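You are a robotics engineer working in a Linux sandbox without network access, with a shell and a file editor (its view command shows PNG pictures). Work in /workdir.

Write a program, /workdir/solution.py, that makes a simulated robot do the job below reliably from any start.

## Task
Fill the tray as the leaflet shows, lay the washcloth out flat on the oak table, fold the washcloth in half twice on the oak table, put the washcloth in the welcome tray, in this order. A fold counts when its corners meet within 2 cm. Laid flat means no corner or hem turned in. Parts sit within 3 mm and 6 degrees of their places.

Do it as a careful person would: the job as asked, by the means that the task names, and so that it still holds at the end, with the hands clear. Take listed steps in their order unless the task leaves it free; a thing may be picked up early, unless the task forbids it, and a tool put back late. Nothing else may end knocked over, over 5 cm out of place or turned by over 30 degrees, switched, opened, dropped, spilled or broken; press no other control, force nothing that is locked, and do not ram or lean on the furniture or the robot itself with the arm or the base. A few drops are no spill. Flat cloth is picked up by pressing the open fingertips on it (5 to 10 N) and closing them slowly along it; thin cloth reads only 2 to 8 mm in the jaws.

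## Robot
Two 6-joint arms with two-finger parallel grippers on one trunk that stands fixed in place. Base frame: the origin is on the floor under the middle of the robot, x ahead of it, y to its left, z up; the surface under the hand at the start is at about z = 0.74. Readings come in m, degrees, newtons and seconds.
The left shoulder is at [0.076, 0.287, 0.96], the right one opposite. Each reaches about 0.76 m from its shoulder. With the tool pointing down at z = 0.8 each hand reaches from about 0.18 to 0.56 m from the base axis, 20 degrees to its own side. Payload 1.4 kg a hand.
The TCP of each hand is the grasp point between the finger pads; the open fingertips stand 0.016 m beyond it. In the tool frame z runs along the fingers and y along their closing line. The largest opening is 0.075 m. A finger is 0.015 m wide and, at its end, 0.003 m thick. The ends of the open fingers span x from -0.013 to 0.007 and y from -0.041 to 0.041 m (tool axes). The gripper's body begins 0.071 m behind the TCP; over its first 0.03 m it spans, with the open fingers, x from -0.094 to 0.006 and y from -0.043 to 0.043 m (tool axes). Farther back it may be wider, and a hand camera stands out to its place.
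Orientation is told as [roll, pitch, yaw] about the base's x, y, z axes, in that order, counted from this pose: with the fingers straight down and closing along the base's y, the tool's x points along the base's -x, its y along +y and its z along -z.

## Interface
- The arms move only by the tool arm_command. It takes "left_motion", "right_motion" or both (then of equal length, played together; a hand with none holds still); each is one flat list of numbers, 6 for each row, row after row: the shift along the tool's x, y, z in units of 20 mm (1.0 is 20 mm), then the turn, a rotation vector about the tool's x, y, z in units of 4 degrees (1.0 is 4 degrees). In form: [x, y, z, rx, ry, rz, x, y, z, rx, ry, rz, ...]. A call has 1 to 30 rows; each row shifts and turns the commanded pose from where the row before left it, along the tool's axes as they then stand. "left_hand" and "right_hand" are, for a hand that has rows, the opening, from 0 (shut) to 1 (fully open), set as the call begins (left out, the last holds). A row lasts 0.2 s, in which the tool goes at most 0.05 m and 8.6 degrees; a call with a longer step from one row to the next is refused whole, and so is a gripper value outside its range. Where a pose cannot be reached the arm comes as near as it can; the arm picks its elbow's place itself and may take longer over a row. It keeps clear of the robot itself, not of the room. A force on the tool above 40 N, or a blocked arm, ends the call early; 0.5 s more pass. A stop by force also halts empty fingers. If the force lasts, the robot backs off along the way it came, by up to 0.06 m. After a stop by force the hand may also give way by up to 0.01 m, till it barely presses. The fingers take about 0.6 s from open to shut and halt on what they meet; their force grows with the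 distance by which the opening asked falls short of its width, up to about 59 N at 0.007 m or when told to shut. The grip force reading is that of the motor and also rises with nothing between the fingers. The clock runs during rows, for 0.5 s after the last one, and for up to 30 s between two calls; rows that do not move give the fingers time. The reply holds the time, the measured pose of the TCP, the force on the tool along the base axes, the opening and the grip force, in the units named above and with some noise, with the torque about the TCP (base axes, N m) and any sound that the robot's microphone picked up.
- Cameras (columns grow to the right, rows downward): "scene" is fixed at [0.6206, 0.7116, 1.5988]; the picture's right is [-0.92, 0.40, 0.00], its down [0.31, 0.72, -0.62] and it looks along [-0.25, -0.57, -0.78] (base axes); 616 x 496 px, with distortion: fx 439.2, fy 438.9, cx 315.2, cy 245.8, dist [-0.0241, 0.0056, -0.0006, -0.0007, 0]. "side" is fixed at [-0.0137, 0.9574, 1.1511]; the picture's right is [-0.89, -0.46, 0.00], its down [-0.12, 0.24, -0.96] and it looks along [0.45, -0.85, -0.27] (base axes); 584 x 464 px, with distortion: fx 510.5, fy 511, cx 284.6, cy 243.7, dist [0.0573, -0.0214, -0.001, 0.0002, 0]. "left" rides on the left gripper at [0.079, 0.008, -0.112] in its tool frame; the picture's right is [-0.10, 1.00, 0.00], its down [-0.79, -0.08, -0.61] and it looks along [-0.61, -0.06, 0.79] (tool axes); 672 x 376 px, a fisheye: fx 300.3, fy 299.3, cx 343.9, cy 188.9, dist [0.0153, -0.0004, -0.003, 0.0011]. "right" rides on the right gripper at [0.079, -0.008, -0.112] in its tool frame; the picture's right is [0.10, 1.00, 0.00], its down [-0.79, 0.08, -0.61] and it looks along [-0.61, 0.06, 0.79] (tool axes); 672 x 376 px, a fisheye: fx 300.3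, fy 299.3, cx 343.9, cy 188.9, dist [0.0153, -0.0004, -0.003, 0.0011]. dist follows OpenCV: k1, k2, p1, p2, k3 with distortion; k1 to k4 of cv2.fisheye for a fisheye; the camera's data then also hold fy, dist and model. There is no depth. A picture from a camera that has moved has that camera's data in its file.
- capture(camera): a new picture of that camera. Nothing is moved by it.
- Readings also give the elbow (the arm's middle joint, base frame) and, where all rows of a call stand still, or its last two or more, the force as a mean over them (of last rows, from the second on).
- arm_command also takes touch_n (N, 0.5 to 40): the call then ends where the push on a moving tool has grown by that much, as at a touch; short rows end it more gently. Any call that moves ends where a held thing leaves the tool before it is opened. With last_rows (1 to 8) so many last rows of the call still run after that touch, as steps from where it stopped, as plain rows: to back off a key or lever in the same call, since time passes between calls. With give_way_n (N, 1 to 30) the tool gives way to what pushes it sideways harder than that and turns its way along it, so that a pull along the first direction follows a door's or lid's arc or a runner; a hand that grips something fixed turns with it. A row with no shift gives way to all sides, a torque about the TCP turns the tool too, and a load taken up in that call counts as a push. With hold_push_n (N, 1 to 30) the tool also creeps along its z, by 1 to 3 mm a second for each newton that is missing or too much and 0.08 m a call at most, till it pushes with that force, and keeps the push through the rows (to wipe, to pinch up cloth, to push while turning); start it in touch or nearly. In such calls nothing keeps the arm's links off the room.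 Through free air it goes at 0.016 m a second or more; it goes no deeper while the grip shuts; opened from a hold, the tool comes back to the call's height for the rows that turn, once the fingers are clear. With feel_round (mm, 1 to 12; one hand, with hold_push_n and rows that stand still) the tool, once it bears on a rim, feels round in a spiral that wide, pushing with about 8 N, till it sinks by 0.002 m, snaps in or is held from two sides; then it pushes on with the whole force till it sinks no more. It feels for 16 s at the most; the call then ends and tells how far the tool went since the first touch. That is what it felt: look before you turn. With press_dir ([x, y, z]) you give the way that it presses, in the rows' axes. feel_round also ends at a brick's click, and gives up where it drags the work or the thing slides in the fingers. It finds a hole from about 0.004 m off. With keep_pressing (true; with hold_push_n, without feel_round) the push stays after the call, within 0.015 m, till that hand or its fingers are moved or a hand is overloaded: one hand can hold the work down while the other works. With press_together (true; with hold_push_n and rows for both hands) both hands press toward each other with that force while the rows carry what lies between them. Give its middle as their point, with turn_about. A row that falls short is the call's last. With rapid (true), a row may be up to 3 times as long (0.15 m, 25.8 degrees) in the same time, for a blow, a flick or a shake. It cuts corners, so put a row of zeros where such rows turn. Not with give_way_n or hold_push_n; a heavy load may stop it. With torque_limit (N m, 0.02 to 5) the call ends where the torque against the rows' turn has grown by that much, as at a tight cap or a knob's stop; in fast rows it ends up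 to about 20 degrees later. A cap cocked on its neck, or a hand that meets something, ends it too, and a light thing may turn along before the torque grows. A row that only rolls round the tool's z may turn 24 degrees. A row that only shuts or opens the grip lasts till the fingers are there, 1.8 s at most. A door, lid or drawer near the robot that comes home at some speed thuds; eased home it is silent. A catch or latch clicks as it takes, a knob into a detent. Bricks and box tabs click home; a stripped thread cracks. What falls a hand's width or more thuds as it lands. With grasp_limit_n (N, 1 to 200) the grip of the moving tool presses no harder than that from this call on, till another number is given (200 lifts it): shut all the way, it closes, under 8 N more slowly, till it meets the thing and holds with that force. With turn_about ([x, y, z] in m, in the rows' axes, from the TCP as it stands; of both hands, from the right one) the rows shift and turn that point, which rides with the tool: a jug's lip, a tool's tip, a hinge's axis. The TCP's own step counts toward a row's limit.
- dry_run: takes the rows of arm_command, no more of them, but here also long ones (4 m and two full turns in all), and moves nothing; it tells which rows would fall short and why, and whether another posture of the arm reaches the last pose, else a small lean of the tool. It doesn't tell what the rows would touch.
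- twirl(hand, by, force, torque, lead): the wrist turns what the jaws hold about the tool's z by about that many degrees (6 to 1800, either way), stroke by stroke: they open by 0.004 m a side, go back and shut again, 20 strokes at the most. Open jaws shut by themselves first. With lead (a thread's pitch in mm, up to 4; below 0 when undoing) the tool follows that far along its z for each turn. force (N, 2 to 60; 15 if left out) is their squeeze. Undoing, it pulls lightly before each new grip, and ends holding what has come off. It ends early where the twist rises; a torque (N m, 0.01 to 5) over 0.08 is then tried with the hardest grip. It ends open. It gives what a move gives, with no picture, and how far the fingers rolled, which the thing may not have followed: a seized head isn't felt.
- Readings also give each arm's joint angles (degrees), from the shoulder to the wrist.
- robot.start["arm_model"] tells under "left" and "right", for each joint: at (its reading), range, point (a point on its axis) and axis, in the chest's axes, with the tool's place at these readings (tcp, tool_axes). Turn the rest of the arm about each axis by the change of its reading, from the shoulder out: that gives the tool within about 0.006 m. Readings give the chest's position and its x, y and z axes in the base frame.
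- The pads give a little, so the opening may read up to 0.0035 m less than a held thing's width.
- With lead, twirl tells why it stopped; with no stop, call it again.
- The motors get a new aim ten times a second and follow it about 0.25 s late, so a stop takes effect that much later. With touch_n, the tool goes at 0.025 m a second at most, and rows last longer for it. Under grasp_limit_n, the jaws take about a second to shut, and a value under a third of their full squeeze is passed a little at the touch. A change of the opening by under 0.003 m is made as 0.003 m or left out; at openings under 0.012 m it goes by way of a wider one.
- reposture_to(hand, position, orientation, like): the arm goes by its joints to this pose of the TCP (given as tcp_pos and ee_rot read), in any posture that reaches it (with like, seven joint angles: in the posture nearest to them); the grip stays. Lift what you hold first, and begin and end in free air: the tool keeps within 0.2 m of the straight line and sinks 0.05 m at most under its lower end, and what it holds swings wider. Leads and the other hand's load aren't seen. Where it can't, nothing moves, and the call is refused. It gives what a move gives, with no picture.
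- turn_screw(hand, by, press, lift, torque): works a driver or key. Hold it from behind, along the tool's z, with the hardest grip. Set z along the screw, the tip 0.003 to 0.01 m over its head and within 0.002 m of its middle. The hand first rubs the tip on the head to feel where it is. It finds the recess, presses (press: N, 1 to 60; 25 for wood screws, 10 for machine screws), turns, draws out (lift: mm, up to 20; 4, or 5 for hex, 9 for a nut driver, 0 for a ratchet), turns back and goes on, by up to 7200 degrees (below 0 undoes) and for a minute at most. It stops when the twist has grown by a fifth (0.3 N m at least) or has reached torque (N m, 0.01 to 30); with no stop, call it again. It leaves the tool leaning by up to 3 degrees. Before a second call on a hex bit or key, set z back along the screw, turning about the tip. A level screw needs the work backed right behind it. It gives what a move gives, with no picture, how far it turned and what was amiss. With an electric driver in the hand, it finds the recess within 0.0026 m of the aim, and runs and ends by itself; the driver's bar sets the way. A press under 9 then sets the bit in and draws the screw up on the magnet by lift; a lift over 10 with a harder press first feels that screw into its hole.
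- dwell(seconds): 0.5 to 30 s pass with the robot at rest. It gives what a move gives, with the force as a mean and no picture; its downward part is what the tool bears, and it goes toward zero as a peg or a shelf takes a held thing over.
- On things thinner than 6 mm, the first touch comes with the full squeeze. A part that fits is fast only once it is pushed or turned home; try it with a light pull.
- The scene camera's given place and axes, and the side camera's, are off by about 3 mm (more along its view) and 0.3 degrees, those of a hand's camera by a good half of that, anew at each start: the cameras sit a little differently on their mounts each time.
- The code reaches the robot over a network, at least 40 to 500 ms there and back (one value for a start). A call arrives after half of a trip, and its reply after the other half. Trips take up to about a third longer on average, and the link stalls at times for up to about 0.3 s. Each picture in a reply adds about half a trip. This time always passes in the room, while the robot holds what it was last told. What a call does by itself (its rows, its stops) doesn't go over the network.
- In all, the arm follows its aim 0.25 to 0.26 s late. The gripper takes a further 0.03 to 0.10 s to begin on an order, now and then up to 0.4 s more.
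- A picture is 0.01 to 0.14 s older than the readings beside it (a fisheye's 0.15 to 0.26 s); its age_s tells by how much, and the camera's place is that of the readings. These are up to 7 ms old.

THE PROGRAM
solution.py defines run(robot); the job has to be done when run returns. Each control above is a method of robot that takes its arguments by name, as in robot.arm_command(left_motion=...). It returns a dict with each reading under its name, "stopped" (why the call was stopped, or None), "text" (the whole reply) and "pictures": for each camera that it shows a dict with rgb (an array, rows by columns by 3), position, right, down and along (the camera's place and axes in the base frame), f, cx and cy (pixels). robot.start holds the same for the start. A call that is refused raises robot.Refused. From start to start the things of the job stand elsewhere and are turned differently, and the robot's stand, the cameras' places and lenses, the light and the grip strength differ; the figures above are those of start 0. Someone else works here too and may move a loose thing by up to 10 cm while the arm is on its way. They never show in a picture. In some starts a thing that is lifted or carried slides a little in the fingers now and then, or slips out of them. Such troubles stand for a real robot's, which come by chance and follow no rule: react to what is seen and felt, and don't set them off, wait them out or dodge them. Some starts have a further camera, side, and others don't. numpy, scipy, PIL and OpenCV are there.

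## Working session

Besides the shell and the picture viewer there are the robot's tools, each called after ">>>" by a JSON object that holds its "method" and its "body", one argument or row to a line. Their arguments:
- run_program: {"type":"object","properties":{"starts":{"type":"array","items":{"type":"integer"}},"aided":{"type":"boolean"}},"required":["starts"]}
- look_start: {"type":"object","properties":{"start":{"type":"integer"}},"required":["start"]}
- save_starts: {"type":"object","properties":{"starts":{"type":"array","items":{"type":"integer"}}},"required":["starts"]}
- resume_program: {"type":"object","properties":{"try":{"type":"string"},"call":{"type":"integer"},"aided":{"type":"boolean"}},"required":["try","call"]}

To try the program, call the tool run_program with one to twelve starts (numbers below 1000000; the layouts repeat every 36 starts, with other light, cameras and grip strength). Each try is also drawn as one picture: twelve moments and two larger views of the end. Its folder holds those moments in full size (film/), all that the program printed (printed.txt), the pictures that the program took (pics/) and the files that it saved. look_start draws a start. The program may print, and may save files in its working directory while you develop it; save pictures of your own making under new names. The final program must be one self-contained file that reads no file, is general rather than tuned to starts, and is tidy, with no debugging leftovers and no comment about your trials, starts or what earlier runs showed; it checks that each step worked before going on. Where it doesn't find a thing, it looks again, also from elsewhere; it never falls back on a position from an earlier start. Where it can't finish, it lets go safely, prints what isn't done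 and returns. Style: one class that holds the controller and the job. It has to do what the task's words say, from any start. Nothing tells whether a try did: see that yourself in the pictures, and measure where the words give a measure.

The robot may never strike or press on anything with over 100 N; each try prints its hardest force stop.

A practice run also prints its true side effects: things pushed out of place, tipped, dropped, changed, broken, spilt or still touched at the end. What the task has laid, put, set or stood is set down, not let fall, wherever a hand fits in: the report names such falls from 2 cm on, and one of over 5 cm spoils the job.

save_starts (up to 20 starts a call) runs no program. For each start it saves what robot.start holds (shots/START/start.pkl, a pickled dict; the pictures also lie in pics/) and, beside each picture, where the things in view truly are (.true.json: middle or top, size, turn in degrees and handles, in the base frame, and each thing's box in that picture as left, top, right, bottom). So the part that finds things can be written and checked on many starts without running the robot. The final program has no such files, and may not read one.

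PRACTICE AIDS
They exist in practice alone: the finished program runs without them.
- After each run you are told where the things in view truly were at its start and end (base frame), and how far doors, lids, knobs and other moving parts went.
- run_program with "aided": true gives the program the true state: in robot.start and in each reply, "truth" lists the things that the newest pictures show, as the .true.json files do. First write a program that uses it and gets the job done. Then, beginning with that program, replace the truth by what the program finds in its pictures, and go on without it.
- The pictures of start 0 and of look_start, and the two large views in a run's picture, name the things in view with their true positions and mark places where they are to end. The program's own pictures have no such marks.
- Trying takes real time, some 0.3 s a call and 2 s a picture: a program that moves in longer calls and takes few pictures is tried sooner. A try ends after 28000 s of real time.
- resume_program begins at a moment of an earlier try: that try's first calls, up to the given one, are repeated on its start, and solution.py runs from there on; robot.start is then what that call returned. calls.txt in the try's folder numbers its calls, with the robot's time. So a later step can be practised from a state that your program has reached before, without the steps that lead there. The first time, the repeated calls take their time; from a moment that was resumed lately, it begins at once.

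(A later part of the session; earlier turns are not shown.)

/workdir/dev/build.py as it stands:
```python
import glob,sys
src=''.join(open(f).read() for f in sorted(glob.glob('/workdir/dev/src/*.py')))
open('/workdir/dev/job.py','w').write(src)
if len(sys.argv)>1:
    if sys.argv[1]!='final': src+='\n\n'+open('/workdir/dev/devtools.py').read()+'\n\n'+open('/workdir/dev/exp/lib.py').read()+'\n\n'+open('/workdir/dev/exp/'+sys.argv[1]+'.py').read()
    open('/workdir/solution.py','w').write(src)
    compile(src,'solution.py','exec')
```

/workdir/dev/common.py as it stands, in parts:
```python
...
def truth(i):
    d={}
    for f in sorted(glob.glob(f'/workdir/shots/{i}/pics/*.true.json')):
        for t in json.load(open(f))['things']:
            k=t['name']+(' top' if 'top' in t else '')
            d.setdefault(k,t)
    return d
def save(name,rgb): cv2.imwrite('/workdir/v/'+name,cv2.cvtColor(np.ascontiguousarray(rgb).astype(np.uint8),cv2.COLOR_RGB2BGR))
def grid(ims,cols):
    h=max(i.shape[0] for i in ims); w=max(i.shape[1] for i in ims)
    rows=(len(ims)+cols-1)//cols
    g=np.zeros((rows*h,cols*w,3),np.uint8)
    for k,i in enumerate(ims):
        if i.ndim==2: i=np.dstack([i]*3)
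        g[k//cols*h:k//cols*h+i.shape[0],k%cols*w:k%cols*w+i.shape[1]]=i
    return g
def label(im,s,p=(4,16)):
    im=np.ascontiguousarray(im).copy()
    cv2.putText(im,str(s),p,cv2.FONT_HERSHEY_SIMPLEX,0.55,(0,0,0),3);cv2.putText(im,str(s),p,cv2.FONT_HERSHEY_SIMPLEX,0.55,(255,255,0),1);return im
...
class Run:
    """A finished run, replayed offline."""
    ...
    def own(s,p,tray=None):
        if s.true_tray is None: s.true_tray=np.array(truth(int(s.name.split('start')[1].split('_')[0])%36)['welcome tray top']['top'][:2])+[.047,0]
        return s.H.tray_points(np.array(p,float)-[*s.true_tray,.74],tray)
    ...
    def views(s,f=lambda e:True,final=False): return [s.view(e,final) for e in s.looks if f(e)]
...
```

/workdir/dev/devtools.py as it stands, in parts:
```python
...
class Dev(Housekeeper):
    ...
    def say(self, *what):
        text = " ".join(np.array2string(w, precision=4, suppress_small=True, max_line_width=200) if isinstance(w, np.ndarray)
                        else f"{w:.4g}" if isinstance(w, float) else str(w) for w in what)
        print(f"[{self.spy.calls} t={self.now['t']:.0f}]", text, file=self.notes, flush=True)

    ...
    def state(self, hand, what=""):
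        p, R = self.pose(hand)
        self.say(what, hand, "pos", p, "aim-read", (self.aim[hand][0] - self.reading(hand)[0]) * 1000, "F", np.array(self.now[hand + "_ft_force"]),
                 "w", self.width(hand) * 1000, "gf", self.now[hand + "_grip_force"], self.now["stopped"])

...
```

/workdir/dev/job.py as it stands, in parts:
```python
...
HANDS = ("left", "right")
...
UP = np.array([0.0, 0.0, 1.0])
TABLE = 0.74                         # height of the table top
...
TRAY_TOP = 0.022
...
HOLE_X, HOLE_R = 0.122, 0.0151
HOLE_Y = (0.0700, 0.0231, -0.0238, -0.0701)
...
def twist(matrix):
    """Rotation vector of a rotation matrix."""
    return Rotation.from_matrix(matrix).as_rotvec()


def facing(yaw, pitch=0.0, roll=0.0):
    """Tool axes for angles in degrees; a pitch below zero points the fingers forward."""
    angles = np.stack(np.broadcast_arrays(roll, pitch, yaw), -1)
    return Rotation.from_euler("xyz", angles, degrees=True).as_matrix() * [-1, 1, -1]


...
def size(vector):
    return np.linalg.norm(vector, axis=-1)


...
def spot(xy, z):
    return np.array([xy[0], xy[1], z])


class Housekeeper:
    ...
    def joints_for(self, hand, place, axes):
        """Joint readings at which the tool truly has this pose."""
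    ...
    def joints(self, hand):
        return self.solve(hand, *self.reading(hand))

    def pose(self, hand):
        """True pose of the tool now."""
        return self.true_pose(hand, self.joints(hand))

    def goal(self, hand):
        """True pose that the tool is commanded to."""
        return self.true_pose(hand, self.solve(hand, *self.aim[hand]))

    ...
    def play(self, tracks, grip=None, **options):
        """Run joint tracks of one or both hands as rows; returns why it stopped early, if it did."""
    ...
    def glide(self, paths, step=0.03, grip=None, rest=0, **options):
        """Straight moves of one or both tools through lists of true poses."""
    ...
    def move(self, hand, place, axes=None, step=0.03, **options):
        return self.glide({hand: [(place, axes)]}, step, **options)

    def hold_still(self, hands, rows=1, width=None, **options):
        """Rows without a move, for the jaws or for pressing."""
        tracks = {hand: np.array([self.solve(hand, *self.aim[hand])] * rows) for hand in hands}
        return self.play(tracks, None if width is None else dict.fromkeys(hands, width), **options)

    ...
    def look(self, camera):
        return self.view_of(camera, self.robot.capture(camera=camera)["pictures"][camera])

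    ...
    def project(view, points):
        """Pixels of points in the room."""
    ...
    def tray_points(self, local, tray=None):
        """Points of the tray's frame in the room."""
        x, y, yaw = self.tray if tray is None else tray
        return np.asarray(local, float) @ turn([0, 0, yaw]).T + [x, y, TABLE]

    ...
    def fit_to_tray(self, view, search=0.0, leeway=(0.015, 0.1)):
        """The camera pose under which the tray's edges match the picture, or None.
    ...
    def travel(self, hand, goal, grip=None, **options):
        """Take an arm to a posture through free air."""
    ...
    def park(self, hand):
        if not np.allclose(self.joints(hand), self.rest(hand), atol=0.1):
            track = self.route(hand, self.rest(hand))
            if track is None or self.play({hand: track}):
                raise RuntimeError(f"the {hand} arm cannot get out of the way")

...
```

View /workdir/v/a.png

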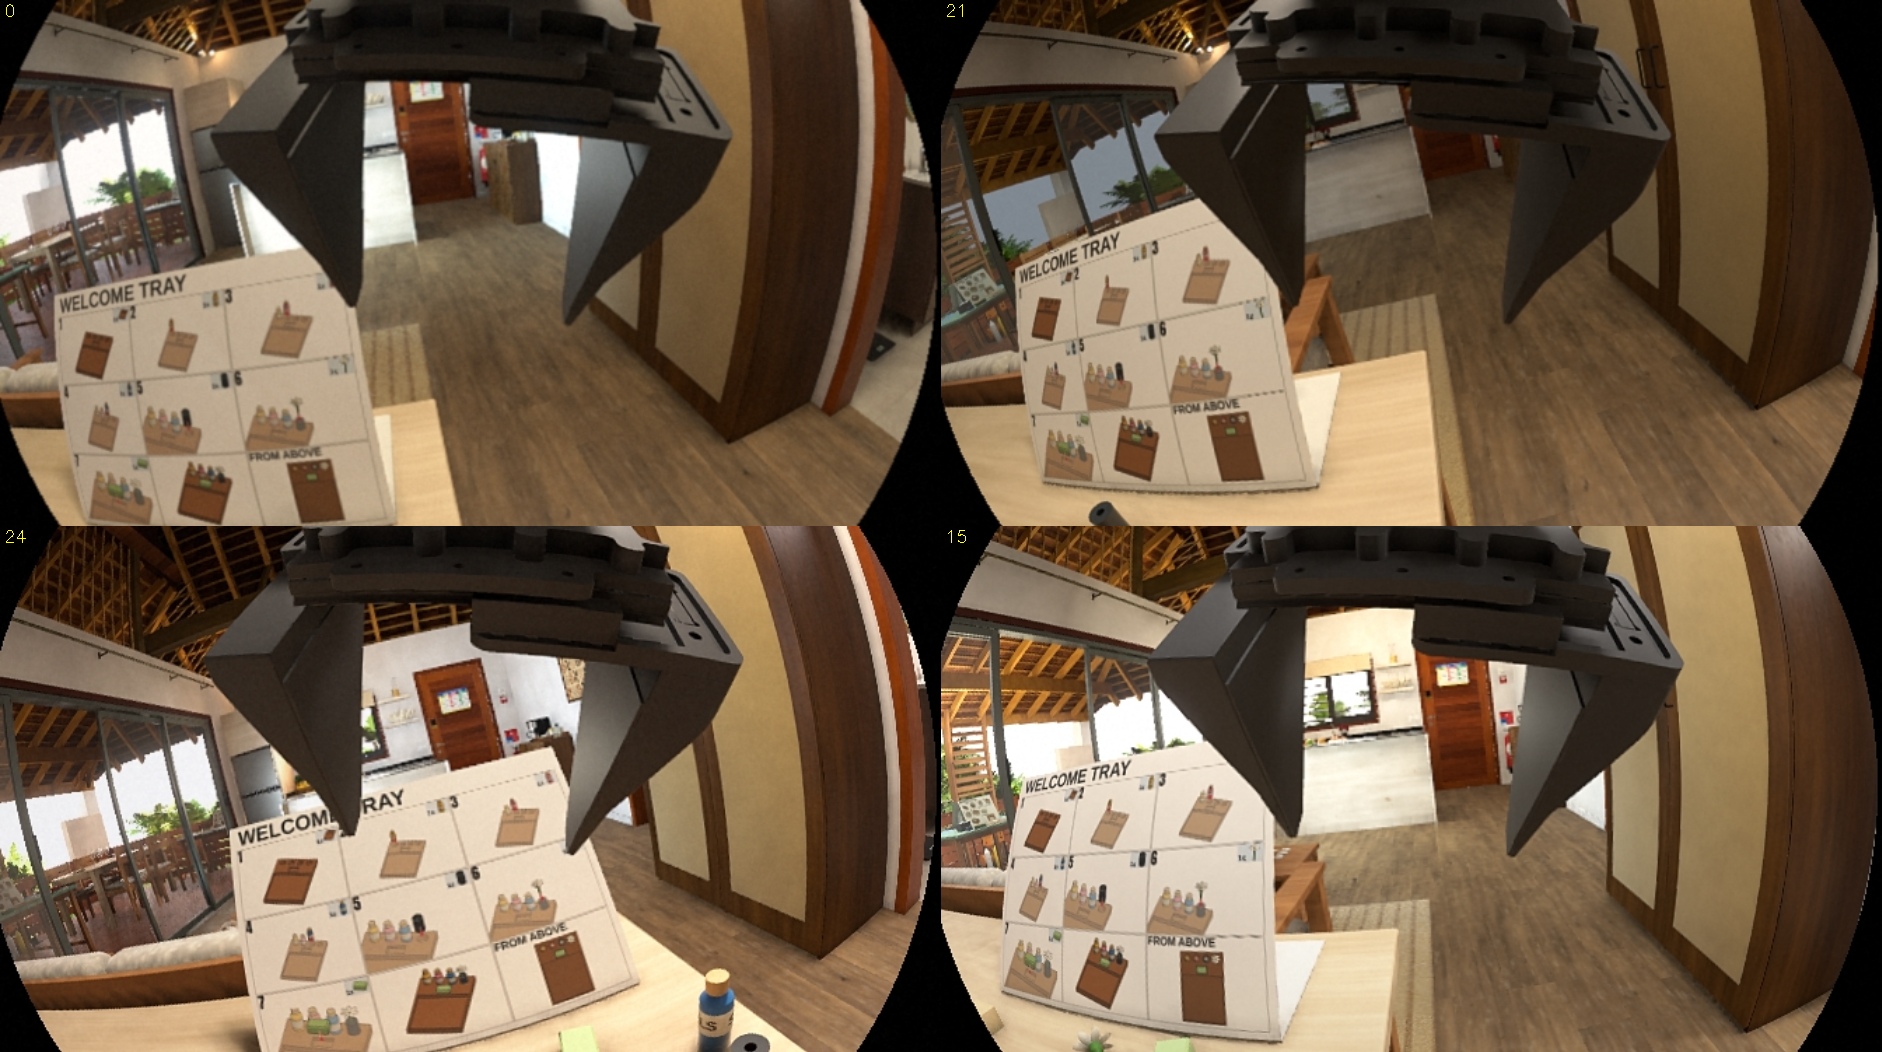

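```bash
cd /workdir/dev; cat > t15.py <<'E'
from common import *; from job import *
ims=[]
for s,box in ((24,(160,155,470,376)),(21,(45,140,290,360))):
    R=Run(f'005_start{s}');H=R.H
    for v in R.views(lambda e:e['tag']=='leaflet'):
        im=v['rgb'][::-1,::-1][box[1]:box[3],box[0]:box[2]]
        ims.append(label(cv2.resize(im,None,fx=3.2,fy=3.2,interpolation=cv2.INTER_CUBIC),s))
save('a.png',grid(ims,2))
T=truth(0)
for k,v in T.items(): print(k,{a:b for a,b in v.items() if a not in('name','box')})
E
python3 t15.py
```

```text
monoi flask {'centre': [0.43, -0.341, 0.779], 'size': [0.03, 0.03, 0.078], 'yaw': -104.0, 'tilt': 0, 'foot_top_z': [0.74, 0.818]}
lotion flask {'centre': [0.261, -0.349, 0.779], 'size': [0.03, 0.03, 0.078], 'yaw': 59.0, 'tilt': 0, 'foot_top_z': [0.74, 0.818]}
bath salts flask {'centre': [0.318, -0.346, 0.779], 'size': [0.03, 0.03, 0.078], 'yaw': 75.0, 'tilt': 0, 'foot_top_z': [0.74, 0.818]}
guest soap {'centre': [0.608, -0.24, 0.752], 'size': [0.052, 0.032, 0.024], 'yaw': -160.0, 'tilt': 0, 'foot_top_z': [0.74, 0.764]}
bud vase {'centre': [0.591, -0.013, 0.764], 'size': [0.03, 0.03, 0.048], 'yaw': -142.0, 'tilt': 0, 'foot_top_z': [0.74, 0.788]}
tiare flower {'centre': [0.58, -0.112, 0.751], 'size': [0.042, 0.042, 0.067], 'yaw': 138.0, 'tilt': 75, 'foot_top_z': [0.718, 0.784]}
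washcloth {'centre': [0.373, 0.149, 0.758], 'corners': [[0.413, 0.277, 0.749], [0.255, 0.192, 0.743], [0.316, 0.027, 0.754], [0.427, -0.003, 0.754]], 'top_z': 0.795, 'own_corners': [[0.385, 0.245, 0.743], [0.411, 0.144, 0.743], [0.427, -0.003, 0.754], [0.255, 0.192, 0.743]], 'lies_open': 0.38}
oak table top {'top': [0.525, 0.375, 0.74], 'size': [1.53, 0.68], 'yaw': -90.0}
welcome tray top {'top': [0.333, -0.175, 0.746], 'size': [0.196, 0.192], 'yaw': -90.0}
welcome tray {'centre': [0.38, -0.175, 0.751], 'size': [0.21, 0.3, 0.022], 'yaw': -90.0, 'tilt': 0, 'foot_top_z': [0.74, 0.762]}
flower block {'centre': [0.575, 0.055, 0.754], 'size': [0.044, 0.044, 0.028], 'yaw': -90.0, 'tilt': 0, 'foot_top_z': [0.74, 0.768]}
```

View /workdir/v/a.png

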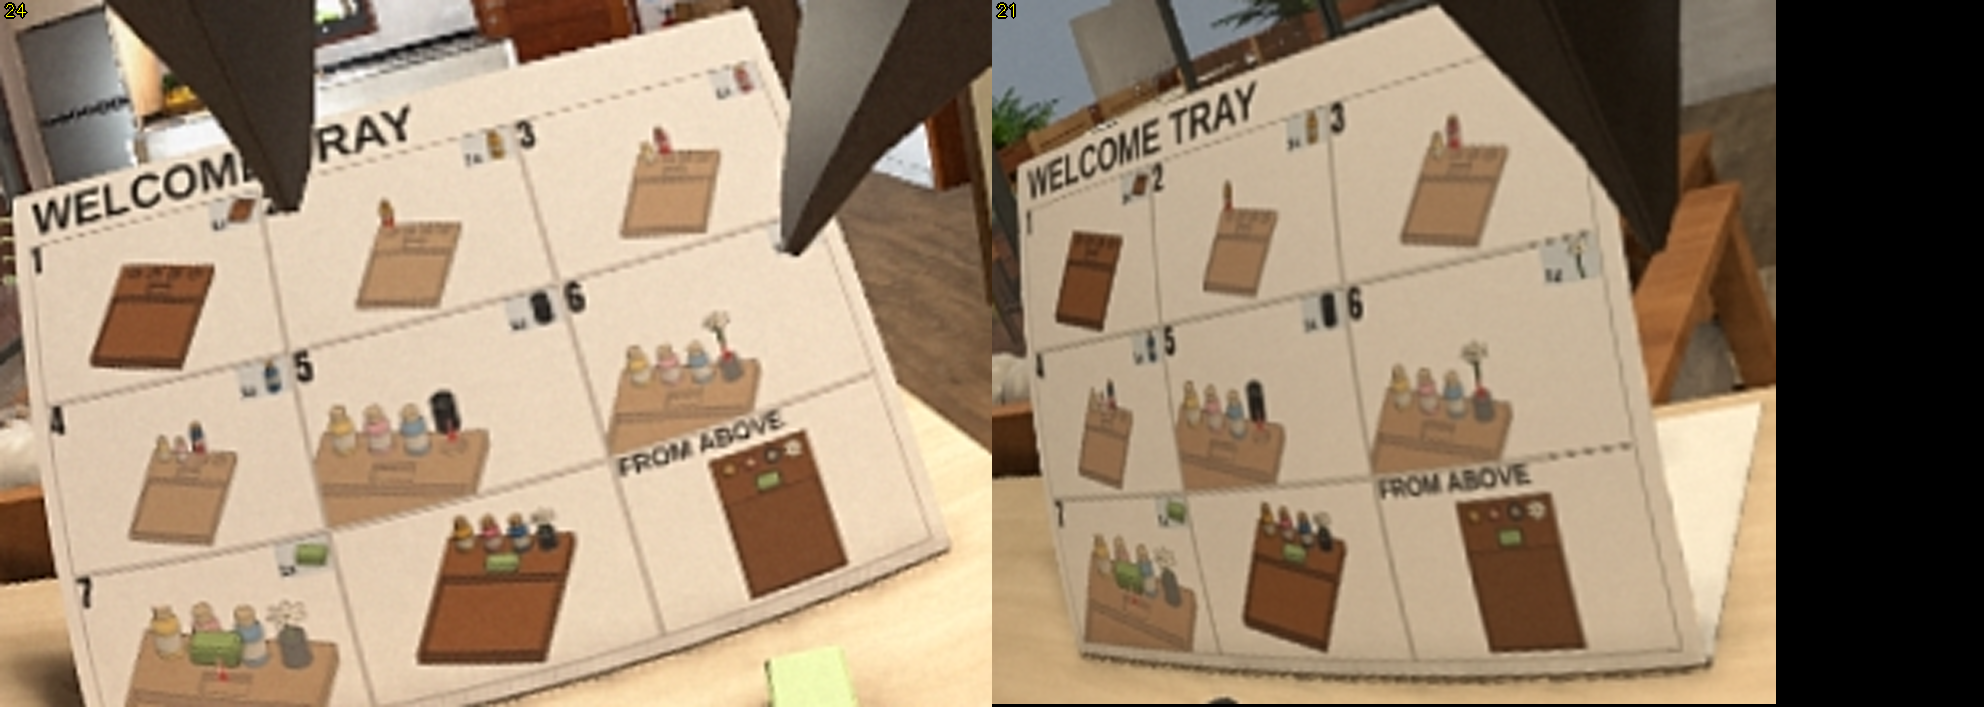

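```bash
cd /workdir/dev; cat > t16.py <<'E'
from common import *; from job import *
ims=[]
for s in (0,21,24,15):
    R=Run(f'005_start{s}');H=R.H
    T=truth(s); c=R.own(T['tiare flower']['centre'])
    L=[]
    for v in R.views(lambda e:e['camera'] in HANDS,True):
        p=H.project(v,c); d=size(c-v['place'])
        if 30<p[0]<640 and 25<p[1]<350 and v['free'][int(p[1]),int(p[0])]: L.append((d,v,p))
    L.sort(key=lambda x:x[0])
    for d,v,p in L[:6]:
        k=d/0.3*4.5
        M=np.array([[-k,0,150+k*p[0]],[0,-k,150+k*p[1]]])
        ims.append(label(cv2.warpAffine(v['rgb'],M,(300,300),flags=cv2.INTER_CUBIC),f"{s} {d:.2f}"))
    while len(ims)%6: ims.append(np.zeros((300,300,3),np.uint8))
save('a.png',grid(ims,6))
for i in range(36):
    T=truth(i); t=np.array(T['welcome tray top']['top'][:2])+[.047,0]
    s=f"{i:2d} T{t[0]:.2f},{t[1]:.2f}"
    for n in ('monoi flask','lotion flask','bath salts flask','bud vase','guest soap','tiare flower','flower block'):
        if n in T:
            c=T[n]['centre']; s+=f" |{c[0]:.2f},{c[1]:5.2f}"+(f" {T[n]['yaw']:4.0f}" if n in('guest soap','tiare flower') else '')
        else: s+=' | ---------'
    print(s)
print(truth(32)['tiare flower'],truth(32)['flower block'])
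E
python3 t16.py
```

```text
 0 T0.38,-0.17 |0.43,-0.34 |0.26,-0.35 |0.32,-0.35 |0.59,-0.01 |0.61,-0.24 -160 |0.58,-0.11  138 |0.57, 0.06
 1 T0.48,-0.23 |0.46,-0.38 |0.40,-0.39 |0.28,-0.31 |0.63,-0.40 |0.54,-0.39 -165 |0.68, 0.14  -84 | ---------
 2 T0.38,-0.33 |0.57,-0.41 |0.28,-0.10 |0.32,-0.50 |0.50,-0.16 |0.41,-0.48  -86 |0.62,-0.19  -72 |0.57,-0.10
 3 T0.38,-0.28 |0.40,-0.43 |0.26,-0.45 |0.33,-0.43 |0.58,-0.15 |0.53,-0.43  -97 |0.49, 0.01  -36 |0.53,-0.05
 4 T0.38,-0.17 |0.48,-0.32 |0.28,-0.33 |0.59,-0.18 |0.61,-0.03 |0.60,-0.25  117 |0.45, 0.10  158 |0.57, 0.06
 5 T0.48,-0.28 |0.40,-0.44 |0.49,-0.49 |0.33,-0.43 |0.56,-0.43 |0.68,-0.30   71 |0.55, 0.14  125 | ---------
 6 T0.43,-0.23 |0.65,-0.22 |0.30,-0.37 |0.41,-0.39 |0.63,-0.35 |0.53,-0.38  150 |0.48, 0.03  137 |0.62, 0.01
 7 T0.38,-0.33 |0.42,-0.47 |0.34,-0.49 |0.21,-0.48 |0.46,-0.08 |0.58,-0.29   68 |0.53, 0.10   52 |0.57,-0.10
 8 T0.38,-0.28 |0.47,-0.44 |0.35,-0.47 |0.28,-0.44 |0.57,-0.33 |0.66,-0.44  -83 |0.51,-0.02 -173 |0.57,-0.04
 9 T0.38,-0.23 |0.44,-0.39 |0.28,-0.37 |0.38,-0.42 |0.39,-0.07 |0.58,-0.20  -10 |0.53,-0.04 -173 |0.57, 0.01
10 T0.38,-0.28 |0.60,-0.22 |0.25,-0.45 |0.32,-0.42 |0.50, 0.08 |0.49,-0.43 -148 |0.57,-0.07  -88 |0.55,-0.03
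11 T0.38,-0.23 |0.47,-0.39 |0.31,-0.37 |0.62,-0.37 |0.56, 0.10 |0.58,-0.24 -172 |0.59,-0.14 -169 |0.57, 0.01
12 T0.43,-0.12 |0.39,-0.30 |0.26,-0.27 |0.32,-0.30 |0.64,-0.04 |0.65,-0.25  -68 |0.61, 0.06   80 | ---------
13 T0.38,-0.23 |0.59,-0.17 |0.42,-0.39 |0.33,-0.37 |0.37,-0.06 |0.63,-0.40   22 |0.56, 0.14  -20 |0.57, 0.01
14 T0.38,-0.12 |0.33,-0.30 |0.21,-0.29 |0.60,-0.30 |0.48, 0.24 |0.61,-0.07  172 |0.49, 0.15  -10 |0.57, 0.10
15 T0.38,-0.33 |0.37,-0.49 |0.28,-0.46 |0.54,-0.48 |0.51, 0.02 |0.60,-0.38   24 |0.58,-0.32  148 |0.57,-0.10
16 T0.43,-0.23 |0.32,-0.38 |0.44,-0.36 |0.38,-0.39 |0.64,-0.31 |0.65,-0.08   95 |0.65,-0.16  -24 |0.62, 0.01
17 T0.38,-0.17 |0.58,-0.19 |0.24,-0.34 |0.53,-0.34 |0.58,-0.28 |0.43,-0.33   42 |0.54, 0.00  -44 |0.57, 0.06
18 T0.43,-0.28 |0.50,-0.44 |0.26,-0.42 |0.67,-0.44 |0.49, 0.09 |0.67,-0.19  -95 |0.63,-0.28   50 |0.62,-0.04
19 T0.38,-0.17 |0.66,-0.31 |0.28,-0.35 |0.36,-0.33 |0.57,-0.18 |0.50,-0.35  153 |0.50,-0.01  -79 |0.57, 0.06
20 T0.43,-0.17 |0.65,-0.09 |0.52,-0.36 |0.44,-0.32 |0.54, 0.04 |0.65,-0.25  -82 |0.53, 0.22   71 |0.62, 0.06
21 T0.38,-0.17 |0.35,-0.34 |0.24,-0.33 |0.30,-0.32 |0.59,-0.09 |0.51,-0.35    2 |0.51, 0.14    0 |0.47, 0.14
22 T0.48,-0.23 |0.58,-0.38 |0.52,-0.41 |0.43,-0.37 |0.39,-0.02 |0.65,-0.06  176 |0.69,-0.26   50 | ---------
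23 T0.43,-0.28 |0.62,-0.46 |0.29,-0.43 |0.36,-0.47 |0.62,-0.41 |0.50,-0.45  -54 |0.61,-0.27  124 |0.62,-0.04
24 T0.48,-0.17 |0.33,-0.33 |0.44,-0.34 |0.63,-0.34 |0.57,-0.33 |0.68,-0.23  167 |0.68,-0.16  152 | ---------
25 T0.38,-0.28 |0.60,-0.36 |0.31,-0.47 |0.24,-0.43 |0.61,-0.14 |0.59,-0.29   10 |0.52, 0.07   10 |0.57,-0.04
26 T0.43,-0.23 |0.59,-0.40 |0.34,-0.38 |0.43,-0.37 |0.52, 0.02 |0.62,-0.33  -68 |0.60, 0.10 -120 |0.62, 0.01
27 T0.43,-0.17 |0.56,-0.32 |0.29,-0.32 |0.39,-0.37 |0.56, 0.08 |0.47,-0.36 -170 |0.36,-0.03 -130 |0.62, 0.06
28 T0.48,-0.28 |0.35,-0.47 |0.47,-0.44 |0.55,-0.46 |0.60,-0.06 |0.70,-0.41  -77 |0.69,-0.01  -49 | ---------
29 T0.43,-0.23 |0.62,-0.39 |0.39,-0.43 |0.28,-0.37 |0.63,-0.06 |0.42,-0.07  -24 |0.57, 0.11  137 |0.62, 0.01
30 T0.43,-0.23 |0.35,-0.41 |0.55,-0.40 |0.42,-0.40 |0.55,-0.01 |0.63,-0.37   -3 |0.64, 0.04  -57 |0.58, 0.06
31 T0.48,-0.28 |0.49,-0.44 |0.30,-0.47 |0.59,-0.46 |0.55, 0.09 |0.69,-0.41  -23 |0.70,-0.20  -88 | ---------
32 T0.38,-0.17 |0.41,-0.35 |0.20,-0.34 |0.35,-0.35 |0.49, 0.18 |0.58,-0.04  165 |0.49, 0.06  167 |0.52, 0.05
33 T0.43,-0.17 |0.58,-0.34 |0.28,-0.34 |0.41,-0.32 |0.64,-0.13 |0.51,-0.35  -25 |0.63,-0.03   93 |0.62, 0.06
34 T0.43,-0.28 |0.48,-0.47 |0.28,-0.44 |0.34,-0.41 |0.65,-0.32 |0.61,-0.44   31 |0.65,-0.25 -142 |0.62,-0.04
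35 T0.43,-0.23 |0.67,-0.33 |0.33,-0.40 |0.45,-0.37 |0.52,-0.07 |0.65,-0.25  -56 |0.75, 0.08 -168 | ---------
{'name': 'tiare flower', 'centre': [0.491, 0.056, 0.774], 'size': [0.042, 0.042, 0.067], 'yaw': 167.0, 'tilt': 0, 'foot_top_z': [0.74, 0.807], 'box': [286, 178, 315, 217]} {'name': 'flower block', 'centre': [0.518, 0.054, 0.754], 'size': [0.044, 0.044, 0.028], 'yaw': -74.0, 'tilt': 0, 'foot_top_z': [0.74, 0.768], 'box': [287, 180, 324, 217]}
```

View /workdir/v/a.png

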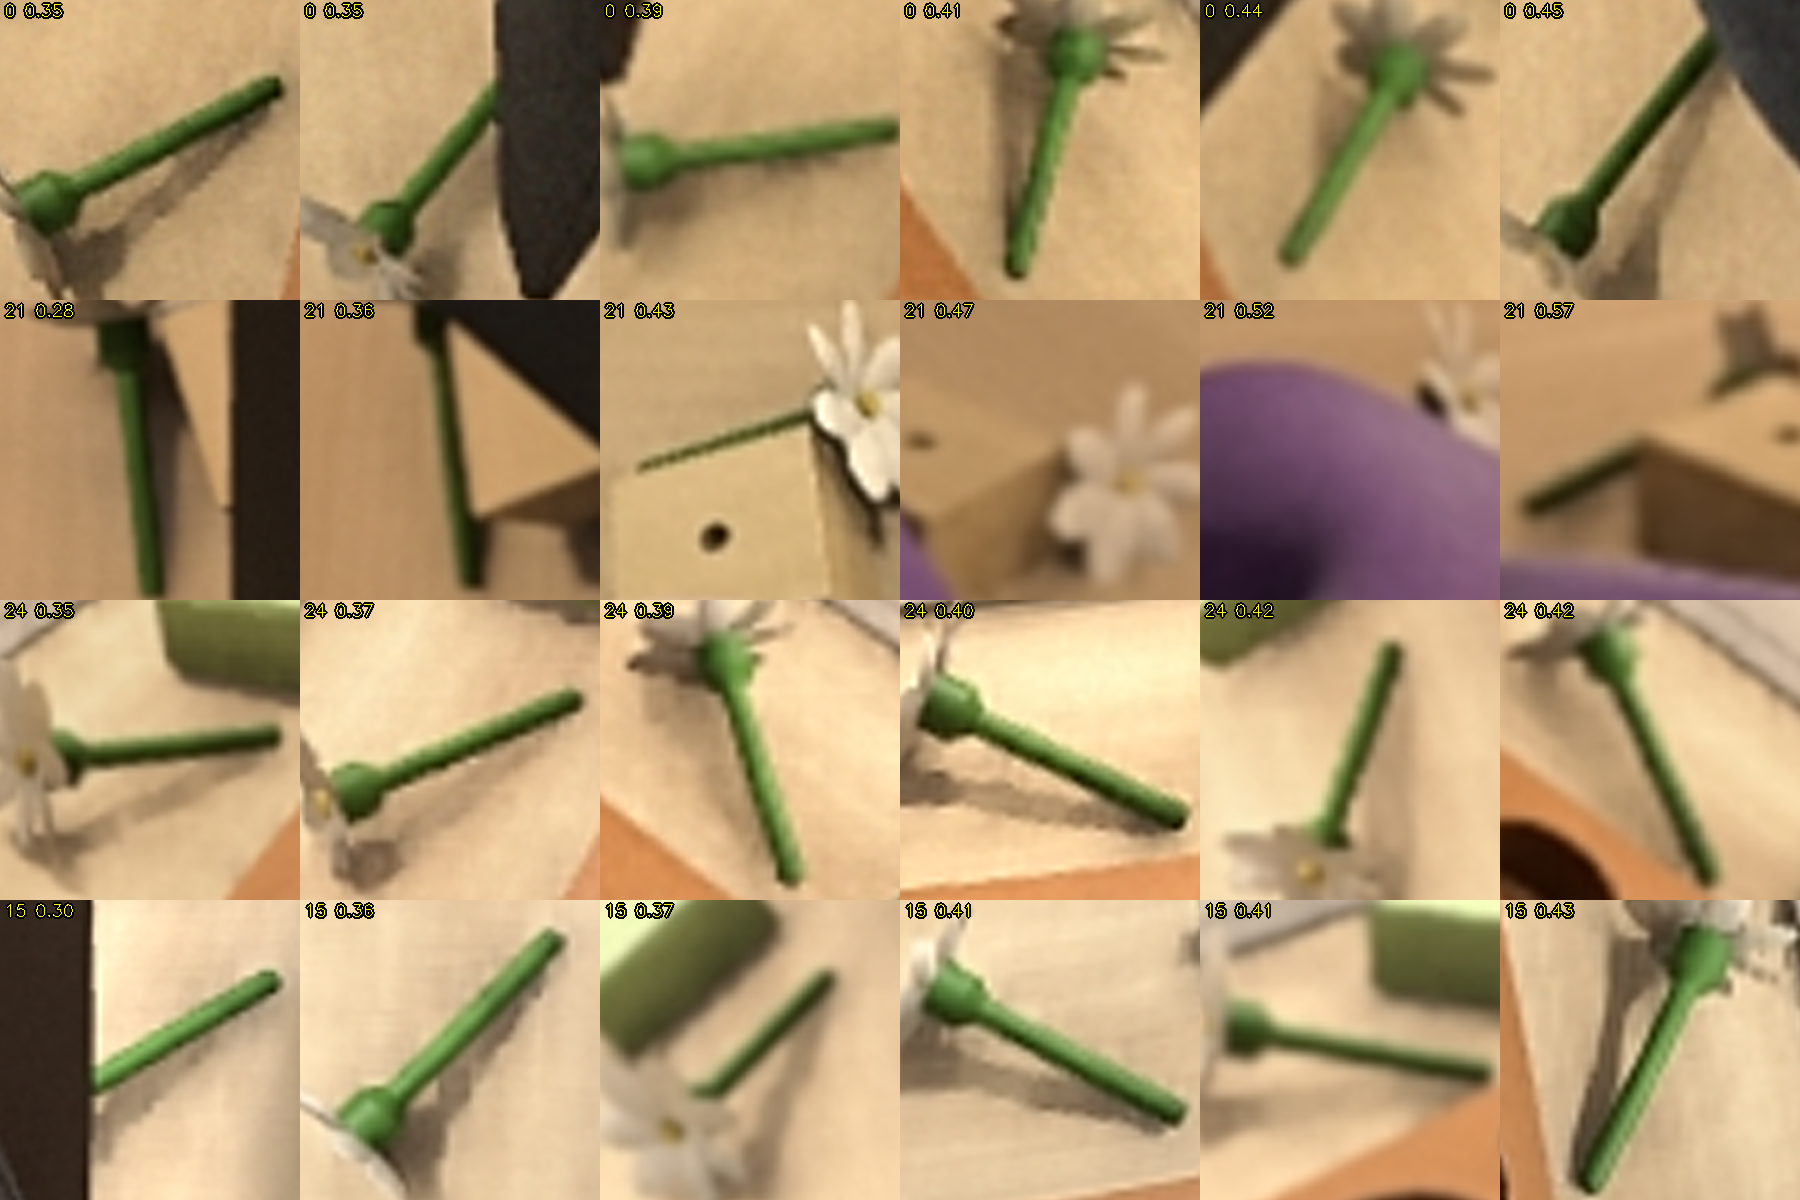

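```bash
cd /workdir/dev; cat > exp/s1.py <<'E'
RESUME = ("005_start0", 26)
def experiment(H):
    h = "right"
    H.park("left")
    p = H.tray_points([HOLE_X, 0, 0.14]); R = facing(10, -25)
    q = H.joints_for(h, p, R)
    H.travel(h, q)
    def go(dq, rows=1):
        H.play({h: np.array([q + dq] * rows)})
        H.say(np.degrees(dq).round(2), "->", np.degrees(H.joints(h) - q).round(2), "mm", ((H.pose(h)[0] - p) * 1000).round(1))
    for a in (0, 0, 0.3, 0.6, 0.9, 1.2, 1.5, 1.5, 1.2, 0.9, 0.6, 0.3, 0, -0.3, -0.6, -0.9, -1.2, -1.5, -1.0, -0.5, 0, 0.5, 1.0, 0):
        go(np.radians(np.full(6, a)))
    for amp in (1.2, 0.8):
        seq = [amp * s * (-1) ** k for k, s in enumerate((1, 0.85, 0.7, 0.55, 0.4, 0.25)) for _ in range(2)] + [0]
        H.play({h: q + np.radians(np.array(seq))[:, None] * np.ones(6)})
        H.say("dither", np.degrees(H.joints(h) - q).round(2), "mm", ((H.pose(h)[0] - p) * 1000).round(1))
E
python3 build.py s1
```

```text
(no output)
```

>>> {"method": "resume_program", "body": {
  "try": "005_start0",
  "call": 26,
  "aided": true
}}

```text
start 0: the program ran to its end; ended at 105 s after 28 calls; force stops 0; side effects: none; picture: runs/016_start0/film.png
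truly, at the start (base frame, m): monoi flask middle [0.43, -0.341, 0.779], turned -104.0 degrees; lotion flask middle [0.261, -0.349, 0.779], turned 59.0 degrees; bath salts flask middle [0.318, -0.346, 0.779], turned 75.0 degrees; guest soap middle [0.608, -0.24, 0.752], turned -160.0 degrees; bud vase middle [0.591, -0.013, 0.764], turned -142.0 degrees; tiare flower middle [0.58, -0.112, 0.751], turned 138.0 degrees; washcloth middle [0.373, 0.149, 0.758], its own corners [[0.385, 0.245, 0.743], [0.411, 0.144, 0.743], [0.427, -0.003, 0.754], [0.255, 0.192, 0.743]], 38% lying open; oak table top [0.525, 0.375, 0.74], turned -90.0 degrees; welcome tray top [0.333, -0.175, 0.746], turned -90.0 degrees; welcome tray middle [0.38, -0.175, 0.751], turned -90.0 degrees; flower block middle [0.575, 0.055, 0.754], turned -90.0 degrees
truly, at the end (base frame, m): monoi flask middle [0.43, -0.341, 0.779], turned -104.0 degrees; lotion flask middle [0.261, -0.349, 0.779], turned 59.0 degrees; bath salts flask middle [0.318, -0.346, 0.779], turned 75.0 degrees; guest soap middle [0.608, -0.24, 0.752], turned -160.0 degrees; bud vase middle [0.591, -0.013, 0.764], turned -142.0 degrees; tiare flower middle [0.58, -0.112, 0.751], turned 138.0 degrees; washcloth middle [0.373, 0.149, 0.758], its own corners [[0.385, 0.245, 0.743], [0.411, 0.144, 0.743], [0.427, -0.003, 0.754], [0.255, 0.192, 0.743]], 38% lying open; oak table top [0.525, 0.375, 0.74], turned -90.0 degrees; welcome tray top [0.333, -0.175, 0.746], turned -90.0 degrees; welcome tray middle [0.38, -0.175, 0.751], turned -90.0 degrees; leaflet middle [0.754, -0.125, 0.873], turned -90.0 degrees; flower block middle [0.575, 0.055, 0.754], turned -90.0 degrees; orange t-shirt middle [0.412, 0.599, 0.766], its own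 corners (two of the hem, then the upper outer ends) [[0.43, 0.591, 0.741], [0.396, 0.65, 0.741], [0.374, 0.686, 0.745], [0.479, 0.526, 0.741]], the middle of its top edge [0.412, 0.714, 0.741], 24% lying open
cpu 0.8 t 104.5 calls 54
```

```bash
cd /workdir; cat $(ls -d runs/*/ | tail -1)notes.txt
```

```text
[29 t=74] [0. 0. 0. 0. 0. 0.] -> [ 0.07 -0.04  0.12 -0.04 -0.01  0.04] mm [-0.6  0.4 -0.3]
[30 t=74] [0. 0. 0. 0. 0. 0.] -> [ 0.06 -0.02  0.09 -0.03 -0.01  0.04] mm [-0.5  0.4 -0.3]
[31 t=76] [0.3 0.3 0.3 0.3 0.3 0.3] -> [ 0.27  0.07  0.68 -0.1   0.06  0.06] mm [-3.8  1.  -3.9]
[32 t=76] [0.6 0.6 0.6 0.6 0.6 0.6] -> [0.47 0.53 0.58 0.53 0.39 0.45] mm [-6.6  1.2 -7.4]
[33 t=78] [0.9 0.9 0.9 0.9 0.9 0.9] -> [0.85 0.71 0.96 0.78 0.74 1.08] mm [-10.4   2.6 -10.8]
[34 t=79] [1.2 1.2 1.2 1.2 1.2 1.2] -> [1.2  0.99 1.03 0.95 1.07 1.23] mm [-12.3   3.9 -13.4]
[35 t=80] [1.5 1.5 1.5 1.5 1.5 1.5] -> [1.28 1.17 1.59 1.31 1.04 1.15] mm [-17.1   3.1 -17.7]
[36 t=81] [1.5 1.5 1.5 1.5 1.5 1.5] -> [1.25 1.24 1.53 1.4  1.03 1.13] mm [-17.2   2.9 -18. ]
[37 t=82] [1.2 1.2 1.2 1.2 1.2 1.2] -> [1.17 1.26 1.34 1.46 1.   1.05] mm [-16.3   2.5 -17.3]
[38 t=83] [0.9 0.9 0.9 0.9 0.9 0.9] -> [0.85 1.1  0.99 1.06 0.81 0.92] mm [-12.1   1.7 -14.1]
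[39 t=84] [0.6 0.6 0.6 0.6 0.6 0.6] -> [0.52 0.8  0.84 0.63 0.85 0.86] mm [ -8.4  -0.  -10.8]
[40 t=85] [0.3 0.3 0.3 0.3 0.3 0.3] -> [0.39 0.6  0.8  0.36 0.6  0.47] mm [-6.8 -0.1 -8.9]
[41 t=86] [0. 0. 0. 0. 0. 0.] -> [0.04 0.02 0.35 0.17 0.05 0.03] mm [-2.6 -0.6 -2.1]
[42 t=87] [-0.3 -0.3 -0.3 -0.3 -0.3 -0.3] -> [-0.25 -0.14  0.09 -0.11 -0.1  -0.15] mm [ 0.5 -1.7  0.7]
[43 t=88] [-0.6 -0.6 -0.6 -0.6 -0.6 -0.6] -> [-0.58 -0.39 -0.52 -0.35 -0.41 -0.64] mm [ 5.3 -2.5  6. ]
[44 t=89] [-0.9 -0.9 -0.9 -0.9 -0.9 -0.9] -> [-0.9  -0.56 -1.15 -0.15 -0.7  -0.67] mm [ 8.4 -3.6 10.5]
[45 t=90] [-1.2 -1.2 -1.2 -1.2 -1.2 -1.2] -> [-1.07 -0.59 -1.59 -0.77 -0.9  -1.09] mm [13.2 -3.4 13.8]
[46 t=91] [-1.5 -1.5 -1.5 -1.5 -1.5 -1.5] -> [-1.49 -1.15 -1.37 -1.23 -1.29 -1.29] mm [15.  -5.5 17.4]
[47 t=92] [-1. -1. -1. -1. -1. -1.] -> [-1.23 -1.09 -0.81 -1.35 -1.13 -1.15] mm [12.3 -4.4 14.1]
[48 t=93] [-0.5 -0.5 -0.5 -0.5 -0.5 -0.5] -> [-0.82 -0.91 -0.56 -0.78 -0.95 -0.96] mm [ 8.  -2.5 10.7]
[49 t=94] [0. 0. 0. 0. 0. 0.] -> [-0.26 -0.28 -0.03 -0.26 -0.54 -0.26] mm [ 1.6 -0.3  2.5]
[50 t=96] [0.5 0.5 0.5 0.5 0.5 0.5] -> [ 0.23  0.1   0.97 -0.04  0.06  0.3 ] mm [-5.5  0.4 -5.7]
[51 t=96] [1. 1. 1. 1. 1. 1.] -> [0.9  0.61 1.12 1.03 0.81 0.86] mm [-12.    2.1 -11.1]
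[52 t=98] [0. 0. 0. 0. 0. 0.] -> [0.29 0.47 0.21 0.15 0.24 0.44] mm [-2.8  1.2 -4.8]
[53 t=101] dither [-0.1  -0.43  0.76 -0.59 -0.03 -0.03] mm [-1.  -1.  -0.1]
[54 t=104] dither [ 0.04 -0.22  0.01 -0.15 -0.    0.01] mm [0.7 0.5 1.7]
```

```bash
cd /workdir/dev; cat >> exp/lib.py <<'E'

def settle(H, h, p, R, tol=0.0006, tries=6):
    for k in range(tries):
        e = p - H.pose(h)[0]
        if size(e[:2]) < tol and abs(e[2]) < 0.002: break
        g, _ = H.goal(h)
        H.glide({h: [(g + 0.4 * e, R), (g + 0.8 * e, R)]})
    H.say("settled", k, ((H.pose(h)[0] - p) * 1000).round(1), np.degrees(twist(H.pose(h)[1] @ R.T)).round(1))
E
cat > exp/i1.py <<'E'
RESUME = ("005_start0", 26)
def experiment(H):
    h = "right"
    H.park("left")
    H.look("scene"); T = H.spy.truth
    c = H.own(T["monoi flask"]["centre"])
    R = facing(0, -25); g = 0.05
    p = spot(c, TABLE + g)
    H.travel(h, H.joints_for(h, p + 0.09 * UP, R), 0.056); H.tag = "hover"; H.look(h)
    H.move(h, p, step=0.02); settle(H, h, p, R); H.tag = "at"; H.look(h)
    H.hold_still([h], 2, 0.0, grasp_limit_n=20); H.state(h, "shut"); H.tag = "shut"; H.look(h)
    off = H.pose(h)[1].T @ (spot(c, TABLE) - H.pose(h)[0]); H.say("off", off)
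    H.move(h, p + 0.09 * UP, step=0.02); H.tag = "lift"; H.look(h)
    hole = H.tray_points([HOLE_X, HOLE_Y[0], TRAY_TOP])
    top = hole + (g + 0.004) * UP
    H.move(h, top + 0.06 * UP); H.tag = "over"; H.look(h)
    def where():
        v = H.look(h); T = H.spy.truth
        f = H.fit_to_tray(v)
        H.say("flask rel hole", ((np.array(T["monoi flask"]["centre"]) - T["welcome tray"]["centre"] - [HOLE_X, HOLE_Y[0], 0.05]) * 1000).round(1), T["monoi flask"]["tilt"], T["welcome tray"]["centre"], None if f is None else ((f["place"] - v["place"]) * 1000).round(1))
    for d in ((0, 0), (0.002, 0), (-0.002, 0), (0, 0.002), (0, -0.003), (0.004, 0), (-0.004, 0)):
        t = top + [*d, 0]
        H.move(h, t, R, step=0.02); settle(H, h, t, R); H.tag = "above"; where(); H.state(h)
        H.move(h, H.goal(h)[0] - 0.022 * UP, step=0.005, rest=2); H.state(h, "pushed"); H.tag = "pushed"; where()
        H.move(h, top + 0.01 * UP, step=0.015)
E
python3 build.py i1
```

```text
(no output)
```

>>> {"method": "resume_program", "body": {
  "try": "005_start0",
  "call": 26,
  "aided": true
}}

```text
start 0: the program ran to its end; ended at 154 s after 71 calls; force stops 0; side effects: welcome monoi is still touched; picture: runs/017_start0/film.png
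truly, at the start (base frame, m): monoi flask middle [0.43, -0.341, 0.779], turned -104.0 degrees; lotion flask middle [0.261, -0.349, 0.779], turned 59.0 degrees; bath salts flask middle [0.318, -0.346, 0.779], turned 75.0 degrees; guest soap middle [0.608, -0.24, 0.752], turned -160.0 degrees; bud vase middle [0.591, -0.013, 0.764], turned -142.0 degrees; tiare flower middle [0.58, -0.112, 0.751], turned 138.0 degrees; washcloth middle [0.373, 0.149, 0.758], its own corners [[0.385, 0.245, 0.743], [0.411, 0.144, 0.743], [0.427, -0.003, 0.754], [0.255, 0.192, 0.743]], 38% lying open; oak table top [0.525, 0.375, 0.74], turned -90.0 degrees; welcome tray top [0.333, -0.175, 0.746], turned -90.0 degrees; welcome tray middle [0.38, -0.175, 0.751], turned -90.0 degrees; flower block middle [0.575, 0.055, 0.754], turned -90.0 degrees
truly, at the end (base frame, m): monoi flask middle [0.497, -0.106, 0.81], turned -103.0 degrees; lotion flask middle [0.261, -0.349, 0.779], turned 59.0 degrees; bath salts flask middle [0.318, -0.346, 0.779], turned 75.0 degrees; guest soap middle [0.608, -0.24, 0.752], turned -160.0 degrees; bud vase middle [0.591, -0.013, 0.764], turned -142.0 degrees; tiare flower middle [0.58, -0.112, 0.751], turned 138.0 degrees; washcloth middle [0.373, 0.149, 0.758], its own corners [[0.385, 0.245, 0.743], [0.411, 0.144, 0.743], [0.427, -0.003, 0.754], [0.255, 0.192, 0.743]], 38% lying open; oak table top [0.525, 0.375, 0.74], turned -90.0 degrees; welcome tray top [0.333, -0.175, 0.746], turned -90.0 degrees; welcome tray middle [0.38, -0.175, 0.751], turned -90.0 degrees; flower block middle [0.575, 0.055, 0.754], turned -90.0 degrees; leaflet middle [0.754, -0.125, 0.873], turned -90.0 degrees; orange t-shirt middle [0.412, 0.599, 0.766], its own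 corners (two of the hem, then the upper outer ends) [[0.43, 0.591, 0.741], [0.396, 0.65, 0.741], [0.374, 0.686, 0.745], [0.479, 0.526, 0.741]], the middle of its top edge [0.412, 0.714, 0.741], 24% lying open
cpu 2.4 t 154.3 calls 97
```

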